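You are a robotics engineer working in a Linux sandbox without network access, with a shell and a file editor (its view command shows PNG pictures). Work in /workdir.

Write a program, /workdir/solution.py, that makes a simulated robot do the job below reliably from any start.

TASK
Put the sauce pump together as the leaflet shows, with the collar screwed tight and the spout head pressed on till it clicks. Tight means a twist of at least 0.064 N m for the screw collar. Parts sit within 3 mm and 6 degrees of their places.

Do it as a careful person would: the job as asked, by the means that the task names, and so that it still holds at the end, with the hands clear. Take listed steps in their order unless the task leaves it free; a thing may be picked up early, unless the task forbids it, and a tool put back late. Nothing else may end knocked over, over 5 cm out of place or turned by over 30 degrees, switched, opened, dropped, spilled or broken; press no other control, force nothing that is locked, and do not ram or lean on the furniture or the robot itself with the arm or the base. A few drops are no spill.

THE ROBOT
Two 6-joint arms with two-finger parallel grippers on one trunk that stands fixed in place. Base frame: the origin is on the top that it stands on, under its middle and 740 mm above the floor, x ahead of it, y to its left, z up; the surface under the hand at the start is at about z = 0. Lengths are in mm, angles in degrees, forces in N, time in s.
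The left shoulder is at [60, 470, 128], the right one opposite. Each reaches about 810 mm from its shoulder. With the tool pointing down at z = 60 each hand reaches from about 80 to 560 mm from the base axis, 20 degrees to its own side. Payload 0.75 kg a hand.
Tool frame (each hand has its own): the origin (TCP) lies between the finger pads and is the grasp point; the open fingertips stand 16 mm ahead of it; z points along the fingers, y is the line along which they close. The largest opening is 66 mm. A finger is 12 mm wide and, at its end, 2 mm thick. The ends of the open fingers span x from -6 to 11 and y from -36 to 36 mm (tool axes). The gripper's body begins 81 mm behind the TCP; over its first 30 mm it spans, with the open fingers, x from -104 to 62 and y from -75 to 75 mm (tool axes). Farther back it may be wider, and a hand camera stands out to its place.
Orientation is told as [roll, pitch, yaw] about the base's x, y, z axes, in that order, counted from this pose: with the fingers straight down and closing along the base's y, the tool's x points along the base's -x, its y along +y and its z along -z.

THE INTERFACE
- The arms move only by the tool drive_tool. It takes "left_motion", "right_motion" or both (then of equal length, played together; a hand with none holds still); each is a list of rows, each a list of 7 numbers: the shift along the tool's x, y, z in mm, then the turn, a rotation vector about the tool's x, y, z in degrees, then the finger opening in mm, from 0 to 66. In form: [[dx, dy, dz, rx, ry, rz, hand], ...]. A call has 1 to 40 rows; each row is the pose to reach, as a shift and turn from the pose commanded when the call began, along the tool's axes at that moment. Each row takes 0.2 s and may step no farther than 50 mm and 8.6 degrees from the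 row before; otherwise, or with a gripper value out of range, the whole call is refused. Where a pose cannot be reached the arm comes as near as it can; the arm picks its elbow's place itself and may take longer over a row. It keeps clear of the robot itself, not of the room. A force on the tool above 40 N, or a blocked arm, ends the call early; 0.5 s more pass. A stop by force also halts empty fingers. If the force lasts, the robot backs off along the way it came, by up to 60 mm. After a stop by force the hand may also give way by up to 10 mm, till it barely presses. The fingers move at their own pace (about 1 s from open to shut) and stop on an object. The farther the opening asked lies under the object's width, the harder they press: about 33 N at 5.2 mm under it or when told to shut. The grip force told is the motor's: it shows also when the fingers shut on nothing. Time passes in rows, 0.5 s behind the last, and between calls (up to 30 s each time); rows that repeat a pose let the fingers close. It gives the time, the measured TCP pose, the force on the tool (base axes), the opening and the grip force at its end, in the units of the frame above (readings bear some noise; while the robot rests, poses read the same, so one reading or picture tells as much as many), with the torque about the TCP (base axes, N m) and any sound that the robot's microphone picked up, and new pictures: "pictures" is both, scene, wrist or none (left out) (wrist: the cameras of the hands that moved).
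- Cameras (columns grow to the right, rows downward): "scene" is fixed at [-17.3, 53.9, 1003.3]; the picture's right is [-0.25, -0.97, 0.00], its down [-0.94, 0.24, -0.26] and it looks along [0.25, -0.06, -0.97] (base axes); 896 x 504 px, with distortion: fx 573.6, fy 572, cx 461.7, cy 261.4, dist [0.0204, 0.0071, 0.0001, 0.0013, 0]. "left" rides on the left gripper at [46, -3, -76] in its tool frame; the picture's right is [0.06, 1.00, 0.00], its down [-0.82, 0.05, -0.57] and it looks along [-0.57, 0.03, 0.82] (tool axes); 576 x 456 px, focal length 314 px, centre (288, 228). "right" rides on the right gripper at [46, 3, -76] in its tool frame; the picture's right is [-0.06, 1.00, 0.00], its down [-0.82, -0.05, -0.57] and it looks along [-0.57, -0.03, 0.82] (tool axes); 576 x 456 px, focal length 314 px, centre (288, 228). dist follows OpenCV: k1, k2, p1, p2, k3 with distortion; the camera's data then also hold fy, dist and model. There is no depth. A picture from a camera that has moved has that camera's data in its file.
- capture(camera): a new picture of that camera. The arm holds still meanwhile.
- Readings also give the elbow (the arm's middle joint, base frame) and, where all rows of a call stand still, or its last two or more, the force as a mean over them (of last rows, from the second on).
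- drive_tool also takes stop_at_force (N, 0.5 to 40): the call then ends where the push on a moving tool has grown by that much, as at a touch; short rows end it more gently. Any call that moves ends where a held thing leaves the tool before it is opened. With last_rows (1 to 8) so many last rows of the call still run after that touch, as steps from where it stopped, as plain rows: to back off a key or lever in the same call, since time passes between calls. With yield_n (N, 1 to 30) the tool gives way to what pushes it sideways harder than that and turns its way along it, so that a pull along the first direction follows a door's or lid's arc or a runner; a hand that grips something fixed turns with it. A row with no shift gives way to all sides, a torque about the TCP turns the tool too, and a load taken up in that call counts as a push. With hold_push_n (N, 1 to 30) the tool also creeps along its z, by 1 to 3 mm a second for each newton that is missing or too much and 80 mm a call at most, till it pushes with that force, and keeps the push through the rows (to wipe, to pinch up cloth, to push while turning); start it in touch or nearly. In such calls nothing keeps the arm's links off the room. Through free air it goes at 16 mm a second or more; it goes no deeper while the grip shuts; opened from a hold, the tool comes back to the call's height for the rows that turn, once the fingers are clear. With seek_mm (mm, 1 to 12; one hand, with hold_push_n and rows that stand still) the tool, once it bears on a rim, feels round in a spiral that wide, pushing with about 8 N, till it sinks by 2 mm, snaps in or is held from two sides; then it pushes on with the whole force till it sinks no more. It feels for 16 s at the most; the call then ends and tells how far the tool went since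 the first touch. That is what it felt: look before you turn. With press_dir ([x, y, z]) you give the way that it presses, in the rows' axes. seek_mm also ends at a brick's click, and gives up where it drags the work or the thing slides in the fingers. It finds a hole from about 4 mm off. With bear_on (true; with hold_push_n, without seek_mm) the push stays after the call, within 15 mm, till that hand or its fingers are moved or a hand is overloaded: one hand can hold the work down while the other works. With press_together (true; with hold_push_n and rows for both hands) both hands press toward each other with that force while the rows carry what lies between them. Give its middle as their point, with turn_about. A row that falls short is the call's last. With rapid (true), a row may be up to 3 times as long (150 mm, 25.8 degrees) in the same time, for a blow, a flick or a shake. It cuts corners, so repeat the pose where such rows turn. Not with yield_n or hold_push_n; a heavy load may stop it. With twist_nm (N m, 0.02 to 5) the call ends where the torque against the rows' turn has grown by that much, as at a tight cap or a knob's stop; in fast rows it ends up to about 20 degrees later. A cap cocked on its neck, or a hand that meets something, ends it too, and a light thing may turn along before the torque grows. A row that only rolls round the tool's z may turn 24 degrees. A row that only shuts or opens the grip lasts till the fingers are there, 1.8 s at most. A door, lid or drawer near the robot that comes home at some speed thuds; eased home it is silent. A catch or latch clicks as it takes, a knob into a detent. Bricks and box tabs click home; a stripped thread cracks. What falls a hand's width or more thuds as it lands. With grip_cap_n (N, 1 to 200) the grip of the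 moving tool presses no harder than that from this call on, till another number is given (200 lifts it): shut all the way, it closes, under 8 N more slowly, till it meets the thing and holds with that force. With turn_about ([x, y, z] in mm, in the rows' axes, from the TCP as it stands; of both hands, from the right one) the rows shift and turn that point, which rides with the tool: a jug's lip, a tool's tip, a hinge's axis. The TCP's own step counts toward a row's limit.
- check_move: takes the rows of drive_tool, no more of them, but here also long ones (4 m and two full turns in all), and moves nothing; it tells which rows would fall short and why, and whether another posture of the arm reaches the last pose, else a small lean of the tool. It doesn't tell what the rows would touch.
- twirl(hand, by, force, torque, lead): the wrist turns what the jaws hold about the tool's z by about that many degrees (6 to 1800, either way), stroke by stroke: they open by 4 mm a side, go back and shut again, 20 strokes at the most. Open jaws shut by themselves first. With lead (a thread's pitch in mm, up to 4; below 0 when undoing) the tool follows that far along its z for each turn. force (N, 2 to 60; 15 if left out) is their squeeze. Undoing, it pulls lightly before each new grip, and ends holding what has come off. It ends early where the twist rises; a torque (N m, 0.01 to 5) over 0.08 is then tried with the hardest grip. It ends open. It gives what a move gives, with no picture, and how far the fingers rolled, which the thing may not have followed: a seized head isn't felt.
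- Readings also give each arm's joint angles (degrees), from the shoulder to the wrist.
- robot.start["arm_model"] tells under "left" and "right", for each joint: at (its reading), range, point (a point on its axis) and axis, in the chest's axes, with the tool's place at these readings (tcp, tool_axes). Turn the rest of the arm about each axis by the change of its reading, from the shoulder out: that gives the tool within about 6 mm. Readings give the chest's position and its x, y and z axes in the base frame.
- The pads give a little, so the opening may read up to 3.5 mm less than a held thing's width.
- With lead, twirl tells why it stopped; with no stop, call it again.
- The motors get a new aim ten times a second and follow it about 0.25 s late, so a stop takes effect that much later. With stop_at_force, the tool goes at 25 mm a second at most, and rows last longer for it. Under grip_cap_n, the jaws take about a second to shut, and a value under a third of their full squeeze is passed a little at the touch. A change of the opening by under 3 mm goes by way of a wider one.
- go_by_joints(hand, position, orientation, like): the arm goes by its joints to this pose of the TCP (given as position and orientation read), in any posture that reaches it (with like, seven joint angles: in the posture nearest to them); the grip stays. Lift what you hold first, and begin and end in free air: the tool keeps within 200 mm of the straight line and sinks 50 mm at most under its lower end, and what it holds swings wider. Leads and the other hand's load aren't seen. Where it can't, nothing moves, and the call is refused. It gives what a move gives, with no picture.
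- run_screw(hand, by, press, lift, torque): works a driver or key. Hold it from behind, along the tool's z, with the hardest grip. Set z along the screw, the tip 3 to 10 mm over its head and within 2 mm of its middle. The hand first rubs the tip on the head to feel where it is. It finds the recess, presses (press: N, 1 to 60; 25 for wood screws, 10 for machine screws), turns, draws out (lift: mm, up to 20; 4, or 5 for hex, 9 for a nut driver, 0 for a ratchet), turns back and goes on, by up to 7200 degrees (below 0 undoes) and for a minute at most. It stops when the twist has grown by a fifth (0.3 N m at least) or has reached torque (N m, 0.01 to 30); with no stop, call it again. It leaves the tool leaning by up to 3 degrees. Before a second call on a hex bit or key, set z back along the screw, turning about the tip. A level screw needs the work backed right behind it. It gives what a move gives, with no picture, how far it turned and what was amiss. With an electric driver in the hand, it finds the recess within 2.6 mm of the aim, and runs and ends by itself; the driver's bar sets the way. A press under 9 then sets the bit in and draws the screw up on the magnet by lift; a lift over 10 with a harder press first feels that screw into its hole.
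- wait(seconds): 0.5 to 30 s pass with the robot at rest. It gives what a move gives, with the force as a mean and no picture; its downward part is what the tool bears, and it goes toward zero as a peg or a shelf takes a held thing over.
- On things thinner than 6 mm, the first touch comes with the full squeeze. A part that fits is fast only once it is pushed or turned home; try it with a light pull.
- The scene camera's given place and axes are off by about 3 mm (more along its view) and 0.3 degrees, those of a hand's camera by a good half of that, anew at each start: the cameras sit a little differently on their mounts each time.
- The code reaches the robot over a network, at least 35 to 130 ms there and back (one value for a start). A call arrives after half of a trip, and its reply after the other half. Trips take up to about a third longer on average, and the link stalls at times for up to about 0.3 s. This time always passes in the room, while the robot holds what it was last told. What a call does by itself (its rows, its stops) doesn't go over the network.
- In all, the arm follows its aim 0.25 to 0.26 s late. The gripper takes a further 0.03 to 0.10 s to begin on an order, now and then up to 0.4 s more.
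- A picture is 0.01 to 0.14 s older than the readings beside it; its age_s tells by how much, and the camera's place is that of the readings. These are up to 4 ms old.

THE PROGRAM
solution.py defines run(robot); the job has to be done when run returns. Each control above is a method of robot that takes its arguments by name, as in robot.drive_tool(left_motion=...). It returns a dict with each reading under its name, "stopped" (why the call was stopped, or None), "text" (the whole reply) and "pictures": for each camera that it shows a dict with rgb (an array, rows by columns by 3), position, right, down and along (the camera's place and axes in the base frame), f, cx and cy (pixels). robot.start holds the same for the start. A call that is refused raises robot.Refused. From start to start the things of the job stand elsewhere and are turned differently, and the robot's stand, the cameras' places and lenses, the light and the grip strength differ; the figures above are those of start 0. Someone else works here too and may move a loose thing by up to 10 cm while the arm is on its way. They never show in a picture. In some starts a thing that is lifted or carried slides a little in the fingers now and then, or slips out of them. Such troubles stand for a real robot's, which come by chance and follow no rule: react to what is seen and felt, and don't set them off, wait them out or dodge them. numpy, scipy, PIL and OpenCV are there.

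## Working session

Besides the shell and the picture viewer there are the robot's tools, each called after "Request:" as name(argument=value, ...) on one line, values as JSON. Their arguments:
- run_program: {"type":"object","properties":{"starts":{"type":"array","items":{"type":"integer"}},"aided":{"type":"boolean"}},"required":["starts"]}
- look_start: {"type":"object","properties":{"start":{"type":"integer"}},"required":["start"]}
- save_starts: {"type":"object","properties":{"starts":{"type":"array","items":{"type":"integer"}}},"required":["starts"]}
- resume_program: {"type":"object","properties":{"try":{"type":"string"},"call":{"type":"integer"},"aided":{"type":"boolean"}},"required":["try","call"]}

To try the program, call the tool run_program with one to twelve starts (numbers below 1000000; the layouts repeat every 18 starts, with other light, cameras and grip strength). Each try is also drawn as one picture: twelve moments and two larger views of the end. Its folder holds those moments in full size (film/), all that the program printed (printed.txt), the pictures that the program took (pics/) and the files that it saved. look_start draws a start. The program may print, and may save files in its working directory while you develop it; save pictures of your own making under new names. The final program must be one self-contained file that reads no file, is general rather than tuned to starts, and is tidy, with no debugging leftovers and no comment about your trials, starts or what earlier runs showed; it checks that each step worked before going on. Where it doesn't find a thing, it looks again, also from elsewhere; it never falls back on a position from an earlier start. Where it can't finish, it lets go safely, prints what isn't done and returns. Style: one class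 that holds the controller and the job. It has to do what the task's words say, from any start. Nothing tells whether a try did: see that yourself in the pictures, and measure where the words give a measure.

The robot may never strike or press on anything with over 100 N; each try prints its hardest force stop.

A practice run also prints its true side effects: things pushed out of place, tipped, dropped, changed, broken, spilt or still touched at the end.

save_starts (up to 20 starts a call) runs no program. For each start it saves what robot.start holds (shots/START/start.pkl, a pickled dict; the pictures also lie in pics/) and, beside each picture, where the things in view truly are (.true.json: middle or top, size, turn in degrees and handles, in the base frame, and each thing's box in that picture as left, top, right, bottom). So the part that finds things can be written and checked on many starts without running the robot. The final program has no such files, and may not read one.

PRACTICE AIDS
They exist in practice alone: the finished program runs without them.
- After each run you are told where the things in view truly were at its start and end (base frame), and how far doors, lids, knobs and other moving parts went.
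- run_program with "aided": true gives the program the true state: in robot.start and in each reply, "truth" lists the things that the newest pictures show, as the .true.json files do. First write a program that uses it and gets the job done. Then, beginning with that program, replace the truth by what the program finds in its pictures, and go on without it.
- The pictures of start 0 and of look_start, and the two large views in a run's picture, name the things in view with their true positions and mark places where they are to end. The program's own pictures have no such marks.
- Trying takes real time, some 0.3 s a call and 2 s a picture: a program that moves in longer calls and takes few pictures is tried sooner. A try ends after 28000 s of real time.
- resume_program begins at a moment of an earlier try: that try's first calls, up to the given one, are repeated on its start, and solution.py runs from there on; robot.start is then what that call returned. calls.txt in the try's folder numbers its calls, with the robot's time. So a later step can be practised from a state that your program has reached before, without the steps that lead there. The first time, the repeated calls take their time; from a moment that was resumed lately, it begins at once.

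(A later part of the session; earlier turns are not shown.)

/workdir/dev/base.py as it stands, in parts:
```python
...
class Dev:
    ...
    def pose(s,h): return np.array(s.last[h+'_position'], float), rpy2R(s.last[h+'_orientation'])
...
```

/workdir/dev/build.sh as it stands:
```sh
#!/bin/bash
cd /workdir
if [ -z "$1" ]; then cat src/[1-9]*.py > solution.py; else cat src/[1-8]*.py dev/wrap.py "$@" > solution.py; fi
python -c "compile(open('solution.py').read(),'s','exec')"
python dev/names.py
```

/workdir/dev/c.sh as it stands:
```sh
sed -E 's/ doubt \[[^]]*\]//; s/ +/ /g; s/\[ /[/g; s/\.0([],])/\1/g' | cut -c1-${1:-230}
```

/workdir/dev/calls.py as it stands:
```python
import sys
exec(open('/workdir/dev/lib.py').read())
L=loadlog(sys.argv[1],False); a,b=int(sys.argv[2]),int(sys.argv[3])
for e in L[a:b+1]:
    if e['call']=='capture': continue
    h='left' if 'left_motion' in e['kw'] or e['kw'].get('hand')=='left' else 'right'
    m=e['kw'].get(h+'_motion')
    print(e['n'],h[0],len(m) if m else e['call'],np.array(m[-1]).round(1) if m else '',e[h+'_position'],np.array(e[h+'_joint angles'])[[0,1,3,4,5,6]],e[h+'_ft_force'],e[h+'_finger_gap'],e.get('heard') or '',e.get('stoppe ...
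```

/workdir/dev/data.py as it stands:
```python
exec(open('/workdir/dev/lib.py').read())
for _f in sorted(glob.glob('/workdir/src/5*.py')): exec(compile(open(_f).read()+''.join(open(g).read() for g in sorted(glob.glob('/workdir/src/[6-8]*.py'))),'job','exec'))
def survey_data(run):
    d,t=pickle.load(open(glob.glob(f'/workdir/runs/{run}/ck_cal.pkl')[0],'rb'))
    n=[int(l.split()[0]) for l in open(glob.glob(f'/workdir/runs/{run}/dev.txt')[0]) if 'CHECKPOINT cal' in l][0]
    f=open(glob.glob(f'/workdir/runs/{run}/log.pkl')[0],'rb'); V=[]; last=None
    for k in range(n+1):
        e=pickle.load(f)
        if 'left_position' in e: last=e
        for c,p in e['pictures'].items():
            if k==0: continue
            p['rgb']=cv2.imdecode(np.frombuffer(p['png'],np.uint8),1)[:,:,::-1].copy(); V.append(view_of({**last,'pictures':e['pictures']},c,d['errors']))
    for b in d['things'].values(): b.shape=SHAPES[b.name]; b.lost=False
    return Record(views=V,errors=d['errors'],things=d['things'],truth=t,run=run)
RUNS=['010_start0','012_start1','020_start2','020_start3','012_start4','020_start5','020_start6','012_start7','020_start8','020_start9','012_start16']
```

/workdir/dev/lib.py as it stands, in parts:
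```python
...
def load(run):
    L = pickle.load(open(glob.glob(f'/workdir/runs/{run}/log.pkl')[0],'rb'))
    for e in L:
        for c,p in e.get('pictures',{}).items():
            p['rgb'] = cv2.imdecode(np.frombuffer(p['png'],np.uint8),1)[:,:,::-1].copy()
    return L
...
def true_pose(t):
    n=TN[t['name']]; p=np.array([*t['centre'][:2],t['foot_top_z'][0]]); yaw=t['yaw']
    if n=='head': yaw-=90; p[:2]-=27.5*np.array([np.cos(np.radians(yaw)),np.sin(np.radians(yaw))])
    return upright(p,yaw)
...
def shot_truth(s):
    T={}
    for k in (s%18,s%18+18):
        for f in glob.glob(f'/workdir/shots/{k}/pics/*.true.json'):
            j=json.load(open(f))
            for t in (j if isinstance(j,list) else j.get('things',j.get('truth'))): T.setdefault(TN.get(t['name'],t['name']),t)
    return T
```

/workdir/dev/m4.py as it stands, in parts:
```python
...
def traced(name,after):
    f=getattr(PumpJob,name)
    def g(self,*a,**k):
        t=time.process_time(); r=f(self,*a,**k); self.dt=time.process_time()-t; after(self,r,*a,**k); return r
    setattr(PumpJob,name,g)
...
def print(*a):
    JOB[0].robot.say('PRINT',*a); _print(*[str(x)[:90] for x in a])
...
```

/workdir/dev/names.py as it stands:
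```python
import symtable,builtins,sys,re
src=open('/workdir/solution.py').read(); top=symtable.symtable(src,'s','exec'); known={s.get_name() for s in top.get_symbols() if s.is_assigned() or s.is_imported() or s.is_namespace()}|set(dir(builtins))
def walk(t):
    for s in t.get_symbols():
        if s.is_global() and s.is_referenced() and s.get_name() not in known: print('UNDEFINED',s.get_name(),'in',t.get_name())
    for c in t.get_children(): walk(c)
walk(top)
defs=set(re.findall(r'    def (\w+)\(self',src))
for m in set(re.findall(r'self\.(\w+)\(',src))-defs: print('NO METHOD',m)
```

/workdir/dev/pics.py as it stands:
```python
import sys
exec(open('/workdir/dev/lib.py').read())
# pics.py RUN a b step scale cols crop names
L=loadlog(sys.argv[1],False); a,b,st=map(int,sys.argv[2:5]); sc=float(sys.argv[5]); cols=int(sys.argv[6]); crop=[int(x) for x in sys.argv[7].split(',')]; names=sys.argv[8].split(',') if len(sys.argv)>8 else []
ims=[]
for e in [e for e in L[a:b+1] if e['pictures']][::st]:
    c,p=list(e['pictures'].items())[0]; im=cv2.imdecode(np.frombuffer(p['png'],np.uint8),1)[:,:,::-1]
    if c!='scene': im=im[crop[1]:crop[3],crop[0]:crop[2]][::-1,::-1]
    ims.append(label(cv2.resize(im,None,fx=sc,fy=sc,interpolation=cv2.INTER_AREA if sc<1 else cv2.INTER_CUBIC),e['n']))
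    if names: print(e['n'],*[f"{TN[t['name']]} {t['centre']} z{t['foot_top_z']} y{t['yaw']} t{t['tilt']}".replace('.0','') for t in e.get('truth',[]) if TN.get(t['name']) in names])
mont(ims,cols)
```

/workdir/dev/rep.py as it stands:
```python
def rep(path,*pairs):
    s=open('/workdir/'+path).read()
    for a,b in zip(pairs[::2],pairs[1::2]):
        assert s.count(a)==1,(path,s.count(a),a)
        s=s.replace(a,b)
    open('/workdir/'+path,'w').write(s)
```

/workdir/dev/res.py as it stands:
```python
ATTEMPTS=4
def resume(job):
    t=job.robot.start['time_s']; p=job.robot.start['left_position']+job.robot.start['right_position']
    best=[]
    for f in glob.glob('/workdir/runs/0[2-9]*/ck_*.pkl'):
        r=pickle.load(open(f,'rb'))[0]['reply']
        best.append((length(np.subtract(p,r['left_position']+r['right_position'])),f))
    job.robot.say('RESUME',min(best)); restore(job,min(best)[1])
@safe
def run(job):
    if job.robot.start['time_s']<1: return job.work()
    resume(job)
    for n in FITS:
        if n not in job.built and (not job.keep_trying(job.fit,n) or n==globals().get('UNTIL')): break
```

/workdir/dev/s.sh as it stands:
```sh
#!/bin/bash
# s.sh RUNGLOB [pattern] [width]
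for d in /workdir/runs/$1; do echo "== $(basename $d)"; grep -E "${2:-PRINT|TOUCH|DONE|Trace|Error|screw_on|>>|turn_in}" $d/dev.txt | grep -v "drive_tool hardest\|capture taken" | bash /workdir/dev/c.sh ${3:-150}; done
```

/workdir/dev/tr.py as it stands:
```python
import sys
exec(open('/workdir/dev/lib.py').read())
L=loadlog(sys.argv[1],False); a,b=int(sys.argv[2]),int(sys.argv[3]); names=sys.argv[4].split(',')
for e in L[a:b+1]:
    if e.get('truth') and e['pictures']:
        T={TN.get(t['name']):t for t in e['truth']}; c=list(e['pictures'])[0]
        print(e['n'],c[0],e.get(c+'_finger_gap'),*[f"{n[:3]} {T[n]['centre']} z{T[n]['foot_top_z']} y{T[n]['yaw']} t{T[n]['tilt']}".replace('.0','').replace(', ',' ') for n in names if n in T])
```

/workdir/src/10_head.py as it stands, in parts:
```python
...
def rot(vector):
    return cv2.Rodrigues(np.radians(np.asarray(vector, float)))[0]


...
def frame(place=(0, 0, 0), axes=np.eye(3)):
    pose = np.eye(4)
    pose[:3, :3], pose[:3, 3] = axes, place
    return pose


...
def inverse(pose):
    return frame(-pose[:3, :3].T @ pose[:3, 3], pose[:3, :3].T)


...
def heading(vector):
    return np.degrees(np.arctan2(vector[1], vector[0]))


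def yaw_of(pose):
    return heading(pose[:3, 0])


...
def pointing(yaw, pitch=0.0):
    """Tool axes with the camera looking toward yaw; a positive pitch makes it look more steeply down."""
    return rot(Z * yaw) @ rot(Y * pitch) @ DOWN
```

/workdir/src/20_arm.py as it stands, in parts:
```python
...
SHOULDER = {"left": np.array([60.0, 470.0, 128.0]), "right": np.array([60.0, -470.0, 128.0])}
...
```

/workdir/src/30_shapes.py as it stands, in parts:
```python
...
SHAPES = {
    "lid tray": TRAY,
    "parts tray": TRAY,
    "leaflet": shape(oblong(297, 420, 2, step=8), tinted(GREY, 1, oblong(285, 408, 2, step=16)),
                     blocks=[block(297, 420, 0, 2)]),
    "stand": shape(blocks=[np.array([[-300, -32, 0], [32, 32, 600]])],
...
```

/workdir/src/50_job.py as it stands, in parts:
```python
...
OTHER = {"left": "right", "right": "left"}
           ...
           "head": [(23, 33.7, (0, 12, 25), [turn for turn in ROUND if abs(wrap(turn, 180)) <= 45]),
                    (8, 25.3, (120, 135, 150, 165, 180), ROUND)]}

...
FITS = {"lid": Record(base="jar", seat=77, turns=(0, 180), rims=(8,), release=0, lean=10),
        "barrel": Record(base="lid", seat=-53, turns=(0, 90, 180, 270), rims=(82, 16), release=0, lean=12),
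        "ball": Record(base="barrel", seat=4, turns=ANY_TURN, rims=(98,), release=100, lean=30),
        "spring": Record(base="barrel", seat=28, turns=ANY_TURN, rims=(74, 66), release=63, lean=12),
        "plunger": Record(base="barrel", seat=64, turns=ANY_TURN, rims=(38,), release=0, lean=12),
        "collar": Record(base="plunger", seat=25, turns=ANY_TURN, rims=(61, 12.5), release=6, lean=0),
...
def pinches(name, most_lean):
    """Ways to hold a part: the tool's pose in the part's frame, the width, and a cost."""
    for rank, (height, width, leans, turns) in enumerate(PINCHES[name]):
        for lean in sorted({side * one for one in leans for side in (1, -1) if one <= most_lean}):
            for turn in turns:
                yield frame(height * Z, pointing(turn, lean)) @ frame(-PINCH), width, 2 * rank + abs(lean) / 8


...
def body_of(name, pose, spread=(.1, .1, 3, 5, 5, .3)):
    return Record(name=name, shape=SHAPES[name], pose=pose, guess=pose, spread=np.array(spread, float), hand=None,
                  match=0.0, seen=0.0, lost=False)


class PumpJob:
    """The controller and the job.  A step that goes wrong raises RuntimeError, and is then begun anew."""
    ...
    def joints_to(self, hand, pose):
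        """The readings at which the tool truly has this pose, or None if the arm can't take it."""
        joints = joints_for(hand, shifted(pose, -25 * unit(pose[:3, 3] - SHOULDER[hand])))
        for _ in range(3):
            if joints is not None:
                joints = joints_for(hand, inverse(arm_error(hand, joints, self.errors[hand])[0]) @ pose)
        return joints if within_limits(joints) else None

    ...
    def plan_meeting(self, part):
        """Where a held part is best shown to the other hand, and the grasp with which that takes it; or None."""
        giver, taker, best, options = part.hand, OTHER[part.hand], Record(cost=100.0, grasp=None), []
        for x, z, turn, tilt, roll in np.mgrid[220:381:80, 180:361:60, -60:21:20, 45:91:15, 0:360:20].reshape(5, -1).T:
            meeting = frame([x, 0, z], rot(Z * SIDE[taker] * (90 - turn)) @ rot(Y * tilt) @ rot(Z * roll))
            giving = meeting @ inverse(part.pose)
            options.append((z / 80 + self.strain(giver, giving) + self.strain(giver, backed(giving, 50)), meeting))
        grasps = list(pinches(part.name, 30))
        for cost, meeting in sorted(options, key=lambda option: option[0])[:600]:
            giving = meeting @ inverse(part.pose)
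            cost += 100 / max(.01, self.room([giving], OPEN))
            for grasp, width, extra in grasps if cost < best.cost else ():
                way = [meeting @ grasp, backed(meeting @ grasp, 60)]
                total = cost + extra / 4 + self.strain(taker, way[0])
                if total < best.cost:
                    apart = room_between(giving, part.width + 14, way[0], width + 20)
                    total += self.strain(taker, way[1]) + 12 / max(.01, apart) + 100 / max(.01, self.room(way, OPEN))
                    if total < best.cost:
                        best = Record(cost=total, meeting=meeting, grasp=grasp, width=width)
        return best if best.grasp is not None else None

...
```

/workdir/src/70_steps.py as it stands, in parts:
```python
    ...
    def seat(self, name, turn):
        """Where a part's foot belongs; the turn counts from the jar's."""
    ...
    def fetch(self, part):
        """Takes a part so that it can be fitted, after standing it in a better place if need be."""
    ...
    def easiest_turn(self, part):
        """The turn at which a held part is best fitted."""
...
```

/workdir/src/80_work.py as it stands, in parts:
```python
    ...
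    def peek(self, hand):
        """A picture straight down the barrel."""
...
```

```bash
cd /workdir; cat > dev/plans.py <<'E'
import sys,os
os.environ['OMP_NUM_THREADS']='1'
exec(open('/workdir/dev/lib.py').read())
exec(''.join(open(f).read() for f in sorted(glob.glob('/workdir/src/[5-8]*.py'))))
ELBOW_OVERHANG=float(sys.argv[1])
def mkjob(s):
    job=PumpJob(Record(start=pickle.load(open(f'/workdir/shots/{s}/start.pkl','rb'))))
    for n,t in shot_truth(s).items():
        if n in SHAPES and n!='leaflet':
            p=true_pose(t)
            if t['tilt']>170: p=frame([*p[:2,3],34],rot(Z*yaw_of(p))@rot(X*180))
            job.things[n]=body_of(n,p)
    return job
def one(s):
    job=mkjob(s); out=[]
    def take(p,pl):
        out.append(f'{p.name[:3]}:{pl.hand[0]}{pl.cost:.0f}'); job.fitter=pl.hand; p.stood=p.pose; p.pose,p.hand,p.width=inverse(pl.grasp),pl.hand,pl.width
    def set_down(p,g): p.pose,p.hand=g,None; out.append('>')
    def hand_over(p,m):
        out.append(f'[meet {m.cost:.0f} {m.meeting[:3,3]} {job.joints_to(p.hand,m.meeting@inverse(p.pose)).round()} {job.joints_to(OTHER[p.hand],m.meeting@m.grasp).round()}]'); p.pose,p.hand,p.width=inverse(m.grasp),OTHER[p.hand],m.width
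    job.take,job.set_down,job.sight_square,job.hand_over=take,set_down,lambda b:0,hand_over
    for n in FITS:
        p=job.things[n]
        try:
            job.fetch(p); t=job.easiest_turn(p)
        except RuntimeError as e: out.append(f'!!{n} {e}'); t=FITS[n].turns[0]
        p.pose,p.hand=job.seat(n,t),None; job.built.append(n)
        if n=='collar':
            ax=pointing(heading(p.pose[:3,3]-SHOULDER[job.fitter]))
            if any(job.joints_to(job.fitter,frame(p.pose[:3,3]+h*Z,ax)) is None for h in (22,55,84)): out.append('!!screw')
    return f'{s} '+' '.join(out)
if __name__=='__main__':
    from multiprocessing import Pool
    for r in Pool(os.cpu_count()).map(one,[int(x) for x in sys.argv[2:]] or range(18)): print(r)
E
nproc; time python dev/plans.py 50; python dev/plans.py 78 | cut -c1-120
```

```text
2
0 lid:l0 bar:r0 > bar:l0 bal:r1 > bal:l0 spr:l2 plu:r1 > plu:l0 col:l1 hea:r1 > hea:l1
1 lid:l0 bar:r5 > bar:l0 bal:r4 spr:r4 > spr:l0 plu:l0 col:r4 > col:l1 hea:r4 > hea:l1
2 lid:l0 bar:r1 > bar:l0 bal:r2 spr:r5 plu:r2 > plu:l0 col:r2 > col:l1 hea:r3 > hea:l1
3 lid:l0 bar:l0 bal:r2 spr:l2 plu:r5 > plu:l1 col:r10 > col:l5 hea:l0
4 lid:l1 bar:l1 bal:l2 spr:l2 plu:r1 > plu:l0 col:l4 > col:l0 hea:r1 > hea:l2
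5 lid:l0 bar:r2 > bar:l0 bal:r2 > bal:l1 spr:r2 > spr:l1 plu:l1 col:r2 > col:l1 hea:l6
6 lid:l0 bar:r1 > bar:l0 bal:r1 > bal:l0 spr:l1 plu:l1 col:l1 hea:r1 > hea:l2
7 lid:l0 bar:r1 > bar:l0 bal:l3 spr:r2 > spr:l1 plu:l0 col:r2 > col:l1 hea:r2 > hea:l1
8 lid:l0 bar:r1 > bar:l0 bal:l1 spr:l1 plu:r1 > plu:l0 col:r1 > col:l0 hea:r1 > hea:l1
9 lid:l0 bar:r3 bal:r3 spr:r2 plu:r3 col:r7 > col:l4 hea:r4
10 lid:l0 bar:l2 bal:l1 spr:r2 > spr:l1 plu:r2 > plu:l1 col:r3 > col:l1 hea:r2 > hea:l1
11 lid:l0 bar:r4 bal:r2 spr:r6 plu:l2 col:r3 > col:l1 hea:r4 > hea:l1
12 lid:l2 bar:r5 > bar:l1 bal:l1 spr:r7 plu:l2 col:r5 > col:l1 hea:l3
13 lid:l0 bar:l1 bal:l4 spr:l5 plu:l0 col:r6 > col:l1 hea:r19 [meet 9 [220.   0. 360.] [ 69. -11. 103.  18.  13. -14.] [ 62. -10.  92.  26.  41.  51.]] > hea:l3
14 lid:l0 bar:l2 bal:l5 spr:r3 > spr:l1 plu:r2 > plu:l0 col:r3 > col:l1 hea:r3 > hea:l1
15 lid:l1 bar:r6 > bar:l0 bal:r2 spr:l2 plu:r4 > plu:l0 col:l7 > col:l1 hea:r5 > hea:l1
16 lid:l0 bar:r1 > bar:l0 !!ball no way was found to take the ball spr:l2 plu:r3 > plu:l0 col:r1 > col:l1 hea:l0
17 lid:l0 bar:r5 > bar:l1 bal:l13 spr:l3 plu:l0 col:r4 > col:l1 hea:r4 > hea:l1
0 lid:l0 bar:r0 > bar:l0 bal:r1 > bal:l0 spr:l2 plu:r1 > plu:l0 col:l1 hea:r1 > hea:l1
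1 lid:l0 bar:r5 > bar:l0 bal:r4 spr:r7 plu:l0 col:r4 > col:l1 hea:r4 > hea:l1
2 lid:l0 bar:r1 > bar:l0 bal:r2 spr:r5 plu:r2 > plu:l0 col:r2 > col:l1 hea:r3 > hea:l1
3 lid:l0 bar:l0 bal:r2 spr:l2 plu:r5 > plu:l1 col:r10 > col:l5 hea:l0
4 lid:l1 bar:l1 bal:l2 spr:l2 plu:r1 > plu:l0 col:l4 > col:l0 hea:r1 > hea:l2
5 lid:l0 bar:r2 > bar:l0 bal:r2 > bal:l1 spr:r2 > spr:l1 plu:l1 col:r2 > col:l1 hea:l6
6 lid:l0 bar:r1 > bar:l0 bal:r1 > bal:l0 spr:l1 plu:l1 col:l1 hea:r1 > hea:l2
7 lid:l0 bar:r1 > bar:l0 bal:l3 spr:r2 > spr:l1 plu:l0 col:r2 > col:l1 hea:r2 > hea:l1
8 lid:l0 bar:r1 > bar:l0 bal:l1 spr:l1 plu:r1 > plu:l0 col:r1 > col:l0 hea:r1 > hea:l1
9 lid:l0 bar:r3 bal:r3 spr:r2 plu:r3 col:r7 > col:l4 hea:r4
10 lid:l0 bar:l2 bal:l1 spr:r2 > spr:l1 plu:r2 > plu:l1 col:r3 > col:l1 hea:r2 > hea:l1
11 lid:l0 bar:r4 bal:r2 spr:r4 plu:l2 col:r3 > col:l1 hea:r4 > hea:l1
12 lid:l1 bar:r3 > bar:l1 bal:l1 spr:r7 plu:l2 col:r5 > col:l1 hea:l3
13 lid:l0 bar:l1 bal:l4 spr:l5 plu:l0 col:r6 > col:l1 hea:r19 [meet 9 [220.   0. 360.] [ 69. -11. 103.  18.  13. -14.] [
14 lid:l0 bar:l2 bal:l5 spr:r3 > spr:l1 plu:r2 > plu:l0 col:r3 > col:l1 hea:r3 > hea:l1
15 lid:l1 bar:r6 > bar:l0 bal:r2 spr:l2 plu:r4 > plu:l0 col:l7 > col:l1 hea:r5 > hea:l1
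16 lid:l0 bar:r1 > bar:l0 !!ball no way was found to take the ball spr:l2 plu:r3 > plu:l0 col:r1 > col:l1 hea:l0
17 lid:l0 bar:r4 > bar:l1 bal:l13 spr:l3 plu:l0 col:r4 > col:l1 hea:r4 > hea:l1
real	4m1.130s
user	7m28.173s
sys	0m0.225s
```

```bash
cd /workdir; cat > /tmp/e2.py <<'E'
exec(open('/workdir/dev/rep.py').read())
rep('src/50_job.py','''                    (8, 25.3, (120''','''                    (24, 33.7, (45,), (0, 180)), (8, 25.3, (120''',
'grasps = list(pinches(part.name, 30))','grasps = list(pinches(part.name, 45))',
'(z / 80 + self','(z / 60 + self')
rep('dev/plans.py',"            job.things[n]=body_of(n,p)","            if n=='ball': p[2,3]=t['centre'][2]-8\n            job.things[n]=body_of(n,p)")
E
python /tmp/e2.py; python - <<'E'
exec(open('/workdir/dev/lib.py').read())
for s in (16,17): print(shot_truth(s)['ball'])
E
python dev/plans.py 50 13 16 17 12
```

```text
{'name': 'valve ball', 'centre': [201.0, -104.0, 12.0], 'size': [16.0, 16.0, 16.0], 'yaw': 99.0, 'tilt': 74, 'foot_top_z': [1.0, 23.0], 'box': [488, 294, 495, 301]}
{'name': 'valve ball', 'centre': [50.0, 80.0, 8.0], 'size': [16.0, 16.0, 16.0], 'yaw': 156.0, 'tilt': 0, 'foot_top_z': [0.0, 16.0], 'box': [473, 360, 481, 369]}
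13 lid:l0 bar:l1 bal:l4 spr:l5 plu:l0 col:r6 > col:l1 hea:r21 [meet 10 [300.   0. 300.] [ 63.  -3. 102.   3.  13. -40.] [ 49.   5.  81.  40.  61. -44.]] > hea:l1
16 lid:l0 bar:r1 > bar:l0 bal:l3 spr:l2 plu:r3 > plu:l0 col:r1 > col:l1 hea:l0
17 lid:l0 bar:r5 > bar:l1 bal:l13 spr:l3 plu:l0 col:r4 > col:l1 hea:r4 > hea:l1
12 lid:l2 bar:r5 > bar:l1 bal:l1 spr:r7 plu:l2 col:r5 > col:l1 hea:l3
```

```bash
cd /workdir; cat > dev/neg.py <<'E'
traced('fit',lambda s,r,n: n=='barrel' and s.peek(s.fitter))
E
dev/build.sh dev/m4.py dev/neg.py dev/res.py
```

```text
(no output)
```

Request:
run_program(starts=[13,16,12,6], aided=true)

```text
start 13: the program ran to its end; ended at 1330 s after 399 calls; force stops 0; side effects: none; picture: runs/028_start13/film.png
truly, at the start (base frame, mm): sauce jar middle [237.0, 98.0, 43.0], turned -96.0 degrees; pump lid middle [246.0, 338.0, 19.0], turned 0.0 degrees; pump barrel middle [374.0, 28.0, 51.0], turned -120.0 degrees; valve ball middle [87.0, -164.0, 8.0], turned 30.0 degrees; pump spring middle [310.0, -52.0, 22.0], turned 176.0 degrees; plunger middle [385.0, 192.0, 43.0], turned 80.0 degrees; screw collar middle [230.0, -313.0, 9.0], turned -161.0 degrees; spout head middle [224.0, -275.0, 17.0], turned 80.0 degrees; sauce pump leaflet middle [549.0, 120.0, 133.0], turned -89.0 degrees; green parts tray middle [250.0, -120.0, 8.0], turned -90.0 degrees; green lid tray middle [246.0, 338.0, 5.0], turned -90.0 degrees; glass cloth middle [528.0, -256.0, 27.0], its own corners [[490.0, -300.0, 1.0], [498.0, -385.0, 6.0], [562.0, -285.0, 1.0], [472.0, -140.0, 11.0]], 17% lying open
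truly, at the end (base frame, mm): sauce jar middle [237.0, 98.0, 43.0], turned -96.0 degrees; pump lid middle [246.0, 338.0, 19.0], turned 0.0 degrees; pump barrel middle [374.0, 28.0, 51.0], turned -120.0 degrees; valve ball middle [87.0, -164.0, 8.0], turned 30.0 degrees; pump spring middle [310.0, -52.0, 22.0], turned 176.0 degrees; plunger middle [385.0, 192.0, 43.0], turned 80.0 degrees; screw collar middle [230.0, -313.0, 9.0], turned -161.0 degrees; spout head middle [224.0, -275.0, 17.0], turned 80.0 degrees; teal t-shirt middle [332.0, 583.0, 44.0], its own corners (two of the hem, then the upper outer ends) [[238.0, 575.0, 3.0], [342.0, 601.0, 2.0], [251.0, 454.0, 12.0], [263.0, 642.0, 1.0]], the middle of its top edge [442.0, 551.0, 5.0], 12% lying open; green lid tray middle [246.0, 338.0, 5.0], turned -90.0 degrees; detergent capsule middle [71.0, -722.0, 296.0], turned 180.0 degrees; glass cloth middle [528.0, -256.0, 27.0], its own corners [[490.0, -300.0, 1.0], [498.0, -385.0, 6.0], [562.0, -285.0, 1.0], [472.0, -140.0, 11.0]], 17% lying open; box of nitrile gloves middle [430.0, -800.0, 241.0], turned 90.0 degrees; green parts tray middle [250.0, -120.0, 8.0], turned -90.0 degrees; sauce pump leaflet middle [549.0, 120.0, 133.0], turned -89.0 degrees
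Setback: the head wasn't found.
Setback: the head wasn't found.
Setback: the head wasn't found.
Setback: the head wasn't found.
Not fitted: lid, barrel, ball, spring, plunger, collar, head

start 16: the program ran to its end; ended at 1019 s after 575 calls; force stops 0; side effects: none; picture: runs/028_start16/film.png
truly, at the start (base frame, mm): sauce jar middle [281.0, 119.0, 43.0], turned -91.0 degrees; pump lid middle [290.0, 325.0, 19.0], turned -4.0 degrees; pump barrel middle [465.0, -226.0, 51.0], turned 3.0 degrees; valve ball middle [201.0, -104.0, 12.0], turned 99.0 degrees; pump spring middle [387.0, 178.0, 18.0], turned -79.0 degrees; plunger middle [449.0, -31.0, 43.0], turned 68.0 degrees; screw collar middle [104.0, -146.0, 9.0], turned 16.0 degrees; spout head middle [408.0, 49.0, 17.0], turned -60.0 degrees; green parts tray middle [300.0, -120.0, 8.0], turned -90.0 degrees; green lid tray middle [290.0, 325.0, 5.0], turned -94.0 degrees; sauce pump leaflet middle [600.0, 100.0, 133.0], turned -90.0 degrees; glass cloth middle [578.0, -256.0, 27.0], its own corners [[540.0, -300.0, 1.0], [548.0, -385.0, 6.0], [612.0, -285.0, 1.0], [522.0, -140.0, 11.0]], 17% lying open
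truly, at the end (base frame, mm): sauce jar middle [282.0, 118.0, 43.0], turned -92.0 degrees; pump lid middle [282.0, 118.0, 92.0], turned -92.0 degrees; pump barrel middle [282.0, 118.0, 75.0], turned -5.0 degrees; plunger middle [282.0, 117.0, 131.0], turned 124.0 degrees; screw collar middle [282.0, 118.0, 122.0], turned 0.0 degrees; spout head middle [254.0, 118.0, 176.0], turned -93.0 degrees; teal t-shirt middle [382.0, 583.0, 44.0], its own corners (two of the hem, then the upper outer ends) [[288.0, 575.0, 3.0], [392.0, 601.0, 2.0], [301.0, 454.0, 12.0], [313.0, 642.0, 1.0]], the middle of its top edge [492.0, 551.0, 5.0], 12% lying open; green lid tray middle [290.0, 325.0, 5.0], turned -94.0 degrees; detergent capsule middle [121.0, -722.0, 296.0], turned 180.0 degrees; glass cloth middle [578.0, -256.0, 27.0], its own corners [[540.0, -300.0, 1.0], [548.0, -385.0, 6.0], [612.0, -285.0, 1.0], [522.0, -140.0, 11.0]], 17% lying open; green parts tray middle [300.0, -120.0, 8.0], turned -90.0 degrees; box of nitrile gloves middle [480.0, -800.0, 241.0], turned 90.0 degrees; detergent capsule middle [-33.0, -722.0, 296.0], turned -179.0 degrees
Setback: the spring wasn't where it had been.
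The pump is put together.

start 12: the program ran to its end; ended at 1091 s after 575 calls; force stops 0; side effects: none; picture: runs/028_start12/film.png
truly, at the start (base frame, mm): sauce jar middle [202.0, 99.0, 43.0], turned -52.0 degrees; pump lid middle [175.0, 315.0, 19.0], turned 3.0 degrees; pump barrel middle [54.0, -248.0, 51.0], turned 98.0 degrees; valve ball middle [345.0, 163.0, 8.0], turned 112.0 degrees; pump spring middle [366.0, -95.0, 18.0], turned -166.0 degrees; plunger middle [345.0, -43.0, 43.0], turned 169.0 degrees; screw collar middle [229.0, -250.0, 9.0], turned -54.0 degrees; spout head middle [186.0, -84.0, 21.0], turned -120.0 degrees; teal t-shirt middle [282.0, 583.0, 44.0], its own corners (two of the hem, then the upper outer ends) [[188.0, 575.0, 3.0], [292.0, 601.0, 2.0], [201.0, 454.0, 12.0], [213.0, 642.0, 1.0]], the middle of its top edge [392.0, 551.0, 5.0], 12% lying open; glass cloth middle [477.0, -257.0, 27.0], its own corners [[439.0, -300.0, 1.0], [448.0, -386.0, 6.0], [512.0, -285.0, 1.0], [422.0, -140.0, 11.0]], 17% lying open; green parts tray middle [200.0, -120.0, 8.0], turned -90.0 degrees; green lid tray middle [175.0, 315.0, 5.0], turned -87.0 degrees; sauce pump leaflet middle [509.0, 134.0, 133.0], turned -92.0 degrees
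truly, at the end (base frame, mm): sauce jar middle [202.0, 98.0, 43.0], turned -52.0 degrees; pump lid middle [203.0, 97.0, 92.0], turned -53.0 degrees; pump barrel middle [203.0, 97.0, 75.0], turned 35.0 degrees; plunger middle [202.0, 98.0, 131.0], turned 163.0 degrees; screw collar middle [203.0, 97.0, 122.0], turned 155.0 degrees; spout head middle [181.0, 81.0, 176.0], turned -52.0 degrees; teal t-shirt middle [282.0, 583.0, 44.0], its own corners (two of the hem, then the upper outer ends) [[188.0, 575.0, 3.0], [292.0, 601.0, 2.0], [201.0, 454.0, 12.0], [213.0, 642.0, 1.0]], the middle of its top edge [392.0, 551.0, 5.0], 12% lying open; green lid tray middle [175.0, 315.0, 5.0], turned -87.0 degrees; glass cloth middle [477.0, -257.0, 27.0], its own corners [[439.0, -300.0, 1.0], [448.0, -386.0, 6.0], [512.0, -285.0, 1.0], [422.0, -140.0, 11.0]], 17% lying open; detergent capsule middle [21.0, -722.0, 296.0], turned 180.0 degrees; sauce pump leaflet middle [509.0, 134.0, 133.0], turned -92.0 degrees; green parts tray middle [200.0, -120.0, 8.0], turned -90.0 degrees
Setback: the head didn't sit in its place.
The pump is put together.

start 6: the program ran to its end; ended at 1445 s after 831 calls; force stops 0; side effects: none; picture: runs/028_start6/film.png
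truly, at the start (base frame, mm): sauce jar middle [366.0, 140.0, 43.0], turned -175.0 degrees; pump lid middle [291.0, 324.0, 19.0], turned 172.0 degrees; pump barrel middle [478.0, -222.0, 51.0], turned 112.0 degrees; valve ball middle [362.0, -204.0, 18.0], turned -176.0 degrees; pump spring middle [121.0, 127.0, 18.0], turned 18.0 degrees; plunger middle [211.0, 146.0, 43.0], turned -89.0 degrees; screw collar middle [385.0, 5.0, 9.0], turned -52.0 degrees; spout head middle [114.0, -172.0, 17.0], turned -6.0 degrees; green parts tray middle [300.0, -120.0, 8.0], turned -90.0 degrees; green lid tray middle [315.0, 327.0, 5.0], turned -89.0 degrees; sauce pump leaflet middle [600.0, 100.0, 133.0], turned -90.0 degrees; glass cloth middle [578.0, -256.0, 27.0], its own corners [[540.0, -300.0, 1.0], [548.0, -385.0, 6.0], [612.0, -285.0, 1.0], [522.0, -140.0, 11.0]], 17% lying open
truly, at the end (base frame, mm): sauce jar middle [366.0, 140.0, 43.0], turned -175.0 degrees; pump lid middle [366.0, 140.0, 92.0], turned -175.0 degrees; pump barrel middle [366.0, 140.0, 75.0], turned -179.0 degrees; plunger middle [366.0, 140.0, 131.0], turned -154.0 degrees; screw collar middle [366.0, 140.0, 122.0], turned 52.0 degrees; spout head middle [364.0, 167.0, 176.0], turned -175.0 degrees; teal t-shirt middle [382.0, 583.0, 44.0], its own corners (two of the hem, then the upper outer ends) [[288.0, 575.0, 3.0], [392.0, 601.0, 2.0], [301.0, 454.0, 12.0], [313.0, 642.0, 1.0]], the middle of its top edge [492.0, 551.0, 5.0], 12% lying open; green lid tray middle [315.0, 327.0, 5.0], turned -89.0 degrees; detergent capsule middle [121.0, -722.0, 296.0], turned 180.0 degrees; glass cloth middle [578.0, -256.0, 27.0], its own corners [[540.0, -300.0, 1.0], [548.0, -385.0, 6.0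], [612.0, -285.0, 1.0], [522.0, -140.0, 11.0]], 17% lying open; box of nitrile gloves middle [480.0, -800.0, 241.0], turned 90.0 degrees; green parts tray middle [300.0, -120.0, 8.0], turned -90.0 degrees; detergent capsule middle [-33.0, -722.0, 296.0], turned -179.0 degrees
Setback: the fingers missed the barrel.
Setback: the spring didn't go into its place.
Setback: the collar wasn't where it had been.
Setback: the head didn't sit in its place.
The pump is put together.
```

```bash
cd /workdir; grep -E "scan head" runs/028_start13/dev.txt | bash dev/c.sh 170 | head -8; dev/s.sh '028*' 'PRINT|TOUCH|wiggle|peek 2' 150 | grep -v "wasn't found"; python - <<'E'
exec(open('/workdir/dev/lib.py').read())
print(shot_truth(13)['head'], shot_truth(13)['collar'])
E
```

```text
40 scan head 19 t11 [256 -283 17] y169 t180 m0.29 s949 | head:[224, -275, 17] z[0, 33] yaw80.0 tilt180
44 scan head 2 t2 [256 -283 17] y170 t180 m0.28 s281 | [256 -283 17] y170 t180 m0.28 s281 | head:[224, -275, 17] z[0, 33] yaw80.0 tilt180
84 scan head 19 t12 [256 -283 18] y170 t180 m0.31 s874 | head:[224, -275, 17] z[0, 33] yaw80.0 tilt180
88 scan head 2 t2 [256 -283 17] y170 t180 m0.29 s279 | [256 -283 17] y170 t180 m0.29 s279 | head:[224, -275, 17] z[0, 33] yaw80.0 tilt180
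88 scan head 19 t262 [256 -283 18] y170 t180 m0.31 s874 | [256 -283 18] y170 t180 m0.31 s874 | head:[224, -275, 17] z[0, 33] yaw80.0 tilt180
92 scan head 2 t2 [256 -283 17] y170 t180 m0.28 s279 | [256 -283 17] y170 t180 m0.28 s279 | head:[224, -275, 17] z[0, 33] yaw80.0 tilt180
96 scan head 2 t2 [256 -283 17] y170 t180 m0.29 s280 | [256 -283 17] y170 t180 m0.29 s280 | head:[224, -275, 17] z[0, 33] yaw80.0 tilt180
100 scan head 2 t2 [256 -283 17] y170 t180 m0.29 s279 | [256 -283 17] y170 t180 m0.29 s279 | head:[224, -275, 17] z[0, 33] yaw80.0 tilt180
== 028_start12
550 PRINT Setback: the head didn't sit in its place.
575 PRINT The pump is put together.
== 028_start13
399 PRINT Not fitted: lid, barrel, ball, spring, plunger, collar, head
== 028_start16
235 PRINT Setback: the spring wasn't where it had been.
458 ease collar TOUCH h13.2 off [-0. -0.] [0.4 0.4] last [0.2 -0.4] Fz 2 2 3 2 2 0 2 2 2 3 3 3 3 2 2 2 2 3 2 2 3 3 4 2 3 3 2 3 2 3 3 8
463 wiggle collar from 13.2 to 6.0 turn 19.8 F[0.5 -0.6 10.2] gap39.8
575 PRINT The pump is put together.
== 028_start6
123 PRINT Setback: the fingers missed the barrel.
317 ease spring TOUCH h79.0 off [2.2 -2.6] [0. 0.] last [2.2 -2.6] Fz 8
328 ease spring TOUCH h77.3 off [-0.4 0.5] [0.5 0.1] last [-1.4 0.4] Fz 3 4 4 3 5 8
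339 ease spring TOUCH h76.7 off [-1. 0.] [0.5 0.2] last [-1.7 0.3] Fz 3 3 6 9
352 ease spring TOUCH h77.9 off [-0.4 0.3] [0.4 0.2] last [-0.9 0.2] Fz 2 2 3 3 5 10
362 ease spring TOUCH h78.5 off [-0.4 0.9] [0.4 0.2] last [-0.4 0.5] Fz 2 2 3 3 4 8
370 ease spring TOUCH h78.3 off [0. 0.6] [0.5 0.1] last [-0.8 0.4] Fz 3 3 2 9
384 ease spring TOUCH h77.0 off [-0.4 1. ] [0.4 0.1] last [-1.2 1.2] Fz 2 3 3 2 3 2 6
396 ease spring TOUCH h78.6 off [-0.3 0.7] [0.3 0.1] last [-1. 0.4] Fz 3 3 3 2 8
409 ease spring TOUCH h76.7 off [-0.3 0.3] [0.5 0.2] last [-1. 0.2] Fz 3 3 2 3 3 9
421 ease spring TOUCH h78.2 off [-0.5 -0.3] [0.4 0.3] last [-1.3 -0. ] Fz 3 3 6 5 10
435 ease spring TOUCH h78.8 off [-0.2 0.5] [0.3 0.3] last [-0.1 0. ] Fz 3 2 3 2 3 5 6
448 ease spring TOUCH h78.1 off [-0.1 0.6] [0.4 0.1] last [-0.9 0.7] Fz 3 4 3 2 5 9
450 PRINT Setback: the spring didn't go into its place.
573 PRINT Setback: the collar wasn't where it had been.
665 ease collar TOUCH h13.5 off [-0.1 -0. ] [0.4 0.5] last [-1.1 -0.7] Fz 3 1 1 0 3 3 3 3 3 3 2 3 3 3 2 3 3 2 4 3 4 4 3 4 4 3 3 3 3 4 8
670 wiggle collar from 13.5 to 6.6 turn 20.1 F[-0.6 0.2 9.5] gap39.7
806 PRINT Setback: the head didn't sit in its place.
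831 PRINT The pump is put together.
{'name': 'spout head', 'centre': [224.0, -275.0, 17.0], 'size': [34.0, 89.0, 33.0], 'yaw': 80.0, 'tilt': 180, 'foot_top_z': [0.0, 33.0], 'box': [574, 224, 592, 266]} {'name': 'screw collar', 'centre': [230.0, -313.0, 9.0], 'size': [42.0, 42.0, 17.0], 'yaw': -161.0, 'tilt': 0, 'foot_top_z': [0.0, 17.0], 'box': [590, 229, 613, 251]}
```

```bash
cd /workdir; grep -h " peek " runs/028_start{16,12,6}/dev.txt; awk '$1>=100 && $1<=135' runs/028_start6/dev.txt | grep -v "sight_pump" | bash dev/c.sh 170 | head -14; python dev/tr.py 028_start6 295 345 spring,barrel;  awk '$1>=285 && $1<=320' runs/028_start6/dev.txt | grep -v "sight_pump" | bash dev/c.sh 170 | head; python dev/pics.py 028_start6 305 345 1 1.3 5 190,150,390,400 >/dev/null
```

```text
203 peek 3 wall 34 flange 92 glint 36 ring 47 core 29
233 peek 3 wall 35 flange 94 glint 148 ring 50 core 14
299 peek 4 wall 36 flange 56 glint 81 ring 67 core 8
198 peek 3 wall 41 flange 94 glint 42 ring 52 core 32
229 peek 3 wall 40 flange 89 glint 140 ring 47 core 13
291 peek 4 wall 38 flange 119 glint 57 ring 75 core 12
215 peek 3 wall 34 flange 39 glint 37 ring 52 core 28
280 peek 3 wall 33 flange 39 glint 132 ring 46 core 15
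521 peek 4 wall 48 flange 115 glint 78 ring 78 core 18
104 ease barrel SET h0.0 off [-0.8 0.4] [1. 0.7] last [-2.5 -0.5] Fz 0 1 0 0 1 0 4 11
108 measure barrel by [-0. 0. 0. -0.8 -0.6 0.3] m0.56 s123 at [201.1 21.1 0.3] yaw30 tilt0.0 barrel:[200, 21, 51] z[0, 102] yaw135.0 tilt0
113 measure barrel by [0. 0. -0. -0.8 -1.2 1.2] m0.53 s331 at [200.2 19.9 1.2] yaw30 tilt0.0 barrel:[200, 21, 51] z[0, 102] yaw135.0 tilt0
113 square err -1.5 lid err 0.2
113 plan barrel left 0.3 22 [74. 25. 78. -2. 75. -31.] [367. 137. 23.] t0.3
115 measure barrel by [-0. 0. -0. -0.3 -0.2 0.4] m0.67 s122 at [199.9 19.8 0.4] yaw43 tilt0.0 barrel:[200, 21, 51] z[0, 102] yaw135.0 tilt0
118 measure barrel by [-0. -0. 0. -0.2 0. 0.8] m0.63 s119 at [199.8 19.8 0.8] yaw43 tilt0.0 barrel:[200, 21, 51] z[0, 102] yaw135.0 tilt0
121 measure barrel by [0. -0. 0. 0.1 -0. 0.8] m0.59 s107 at [199.9 19.7 0.8] yaw43 tilt0.0 barrel:[200, 21, 51] z[0, 102] yaw135.0 tilt0
123 PRINT Setback: the fingers missed the barrel.
131 scan barrel 3 t1 [200 21 51] y-0 t0 m0.47 s381 | barrel:[200, 22, 51] z[0, 102] yaw141.0 tilt0
131 plan barrel left 0.3 22 [74. 25. 78. -2. 75. 15.] [367. 137. 23.] t0.3
135 measure barrel by [0. 0. 0. 0.2 0.2 1.2] m0.51 s333 at [199.7 21. 1.2] yaw0 tilt0.0 barrel:[200, 22, 51] z[0, 102] yaw141.0 tilt0
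135 square err -1.5 lid err 0.2
135 plan barrel left 0.3 22 [74. 25. 78. -2. 75. 5.] [367. 137. 23.] t0.3
299 l 46.8 spr [121 128 18] z[0 36] y15 t0 bar [367 139 75] z[24 126] y-173 t0
302 l 22.9 spr [123 128 31] z[13 49] y19 t1 bar [367 139 75] z[24 126] y-173 t0
305 l 22.9 spr [382 119 146] z[128 164] y54 t1 bar [367 139 75] z[24 126] y-173 t0
311 l 22.9 spr [366 139 144] z[125 162] y53 t3 bar [367 140 75] z[24 126] y-174 t0
319 l 22.9 spr [368 144 153] z[132 175] y55 t14 bar [367 140 75] z[24 126] y-175 t0
330 l 22.9 spr [365 143 150] z[129 172] y54 t15 bar [367 140 75] z[24 126] y-175 t0
341 l 22.9 spr [365 142 152] z[130 173] y54 t16 bar [366 140 75] z[24 126] y-175 t0
285 measure spring by [-0. 0. 0. 0. 0.2 0.7] m0.45 s95 at [121.3 126.2 0.7] yaw0 tilt0.0 spring:[121, 127, 18] z[0, 36] yaw18.0 tilt0
299 measure spring by [0. -0. 0. -0.3 1.1 2.2] m0.51 s95 at [121. 127.3 2.2] yaw0 tilt0.0 spring:[121, 128, 18] z[0, 36] yaw15.0 tilt0
300 pinch spring gap 22.9
317 ease spring TOUCH h79.0 off [2.2 -2.6] [0. 0.] last [2.2 -2.6] Fz 8
```

View /workdir/view/a.png

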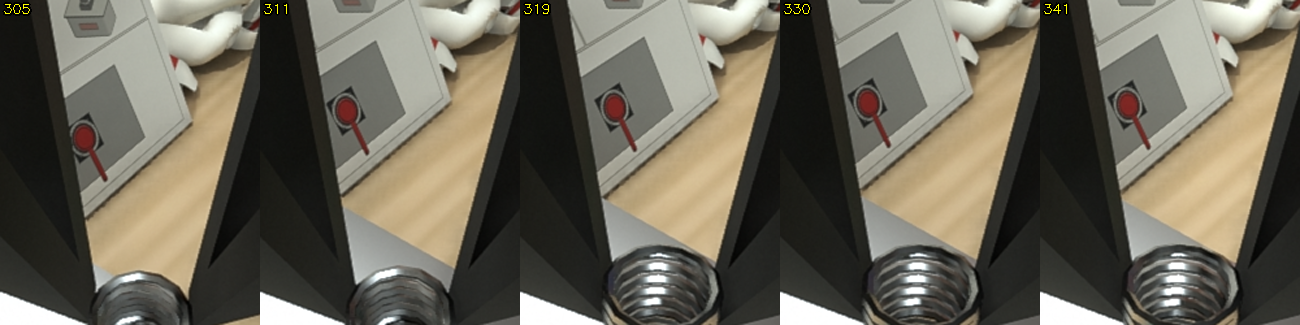

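```bash
cd /workdir; cat dev/hold.py | cut -c1-240; cat dev/rp2.py | tail -n +13 | cut -c1-200; python dev/calls.py 028_start6 119 124 | cut -c1-170; python dev/calls.py 028_start6 298 303 | cut -c1-170
```

```text
exec(open('/workdir/dev/data.py').read())
import copy
def holds(pat='*'):
    for f in sorted(glob.glob(f'/tmp/hold_{pat}.pkl')):
        for o in pickle.load(open(f,'rb')):
            o.view.rgb=cv2.imdecode(o.view.rgb,1); o.view.free=np.unpackbits(o.view.free)[:456*576].reshape(456,576).astype(bool)
            for b in o.others+[o.part]: b.shape=SHAPES[b.name]
            j=PumpJob.__new__(PumpJob); j.things={b.name:b for b in o.others+[o.part]}; j.errors=o.errors; j.check_grip=lambda p:None; o.job=j
            w=place_in(o.view,o.part); o.dz=extremes(o.part.shape,w)[0]-o.truth['foot_top_z'][0] if o.truth else np.nan
            yield o
for k in range(N+1):
    e=nxt()
    if 'left_position' in e: last=e
class R:
    class Refused(Exception): pass
    start=last
    def __getattr__(s,n):
        def call(**kw):
            e=nxt()
            if e['call']!=n or set(e['kw'])!=set(kw) or kw.get('pictures')!=e['kw'].get('pictures'): sys.stdout.write(f'DIVERGED at {e["n"]}\n'); raise End
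            return e
        return call
exec(compile(src,'solution','exec'))
def put(s,name,kw,r):
    for t in r.get('truth') or []: s.truth[TN.get(t['name'],t['name'])]=t
    s.now={TN.get(t['name']):t for t in r.get('truth') or []}
Spy.put=put; snap=checkpoint=lambda *a,**k:None; out=_print; _print=lambda *a:None
exec(compile(hook,'hook','exec'))
job=PumpJob(Spy(R())); JOB[:]=[job]; restore(job,f'{D}/ck_{ck}.pkl'); job.robot.n=N
try: all(job.keep_trying(job.fit,n) for n in FITS if n not in job.built)
except End: pass
if 'finish' in globals(): finish()
119 l 8 [-0.  -0.2 -0.4 -0.  -0.  -0.  53. ] [197.8, 12.9, 125.7] [ 74.   24.4  75.5  -1.9  79.  -30.7] [0.3, 1.3, 1.1] 52.4  
120 l 4 [ 0.  -0.8 22.   0.  -0.   0.1 53. ] [197.4, 11.9, 104.3] [ 74.1  25.3  78.1  -1.9  75.4 -30.5] [0.3, -1.2, 3.9] 52.4  
121 l 1 [ 0.  0.  0.  0.  0.  0. 53.] [197.4, 12.0, 104.0] [ 74.1  25.3  78.1  -1.9  75.4 -30.5] [-0.2, -1.4, 3.5] 52.4  
122 l 1 [0. 0. 0. 0. 0. 0. 0.] [197.1, 11.6, 102.8] [ 74.1  25.5  78.2  -1.8  75.1 -30.5] [1.1, -2.1, 4.3] 43.7  
123 l 1 [ 0.  0.  0.  0.  0.  0. 53.] [197.0, 11.9, 102.6] [ 74.1  25.5  78.2  -1.8  75.2 -30.5] [0.3, 1.9, 0.5] 52.7  
124 l 4 [ -2.5   0.8 -43.2  -1.1  -1.2  -0.2  53. ] [195.6, 13.1, 130.0] [ 74.3  24.3  74.7  -2.   80.3 -30.3] [0.5, -1.8, -4.7] 52.7  
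298 l 5 [ -0.7   4.    0.9  -0.    0.  -15.9  46.6] [120.4, 114.6, 31.2] [ 81.1  10.9 116.1  -1.7  51.3  -7. ] [-0.8, 6.7, 0.1] 46.8  
299 l 1 [ 0.   0.   0.   0.   0.   0.  46.6] [120.4, 114.5, 31.3] [ 81.1  10.9 116.1  -1.7  51.3  -7. ] [-1.0, 5.4, -0.5] 46.8  
300 l 1 [0. 0. 0. 0. 0. 0. 0.] [120.2, 114.2, 31.3] [ 81.1  10.9 116.1  -1.6  51.4  -7. ] [-0.9, 4.2, -0.6] 22.9  
301 l 6 [ -3.2   2.5 -39.5  -0.5  -1.2  -0.2   0. ] [121.6, 115.0, 61.8] [ 81.    7.6 113.8  -1.7  57.1  -6.9] [0.2, -0.5, -5.2] 22.9  
302 l 1 [0. 0. 0. 0. 0. 0. 0.] [121.6, 114.8, 62.0] [ 80.9   7.6 113.7  -1.7  57.1  -6.9] [0.1, -0.8, -5.5] 22.9  
303 l 18 [-13.3 269.9 -99.6  -2.    2.5 -36.5   0. ] [388.4, 110.8, 176.5] [48.4 25.5 63.9 -1.9 89.5 -3.8] [-7.2, 6.7, -3.7] 22.9  
```

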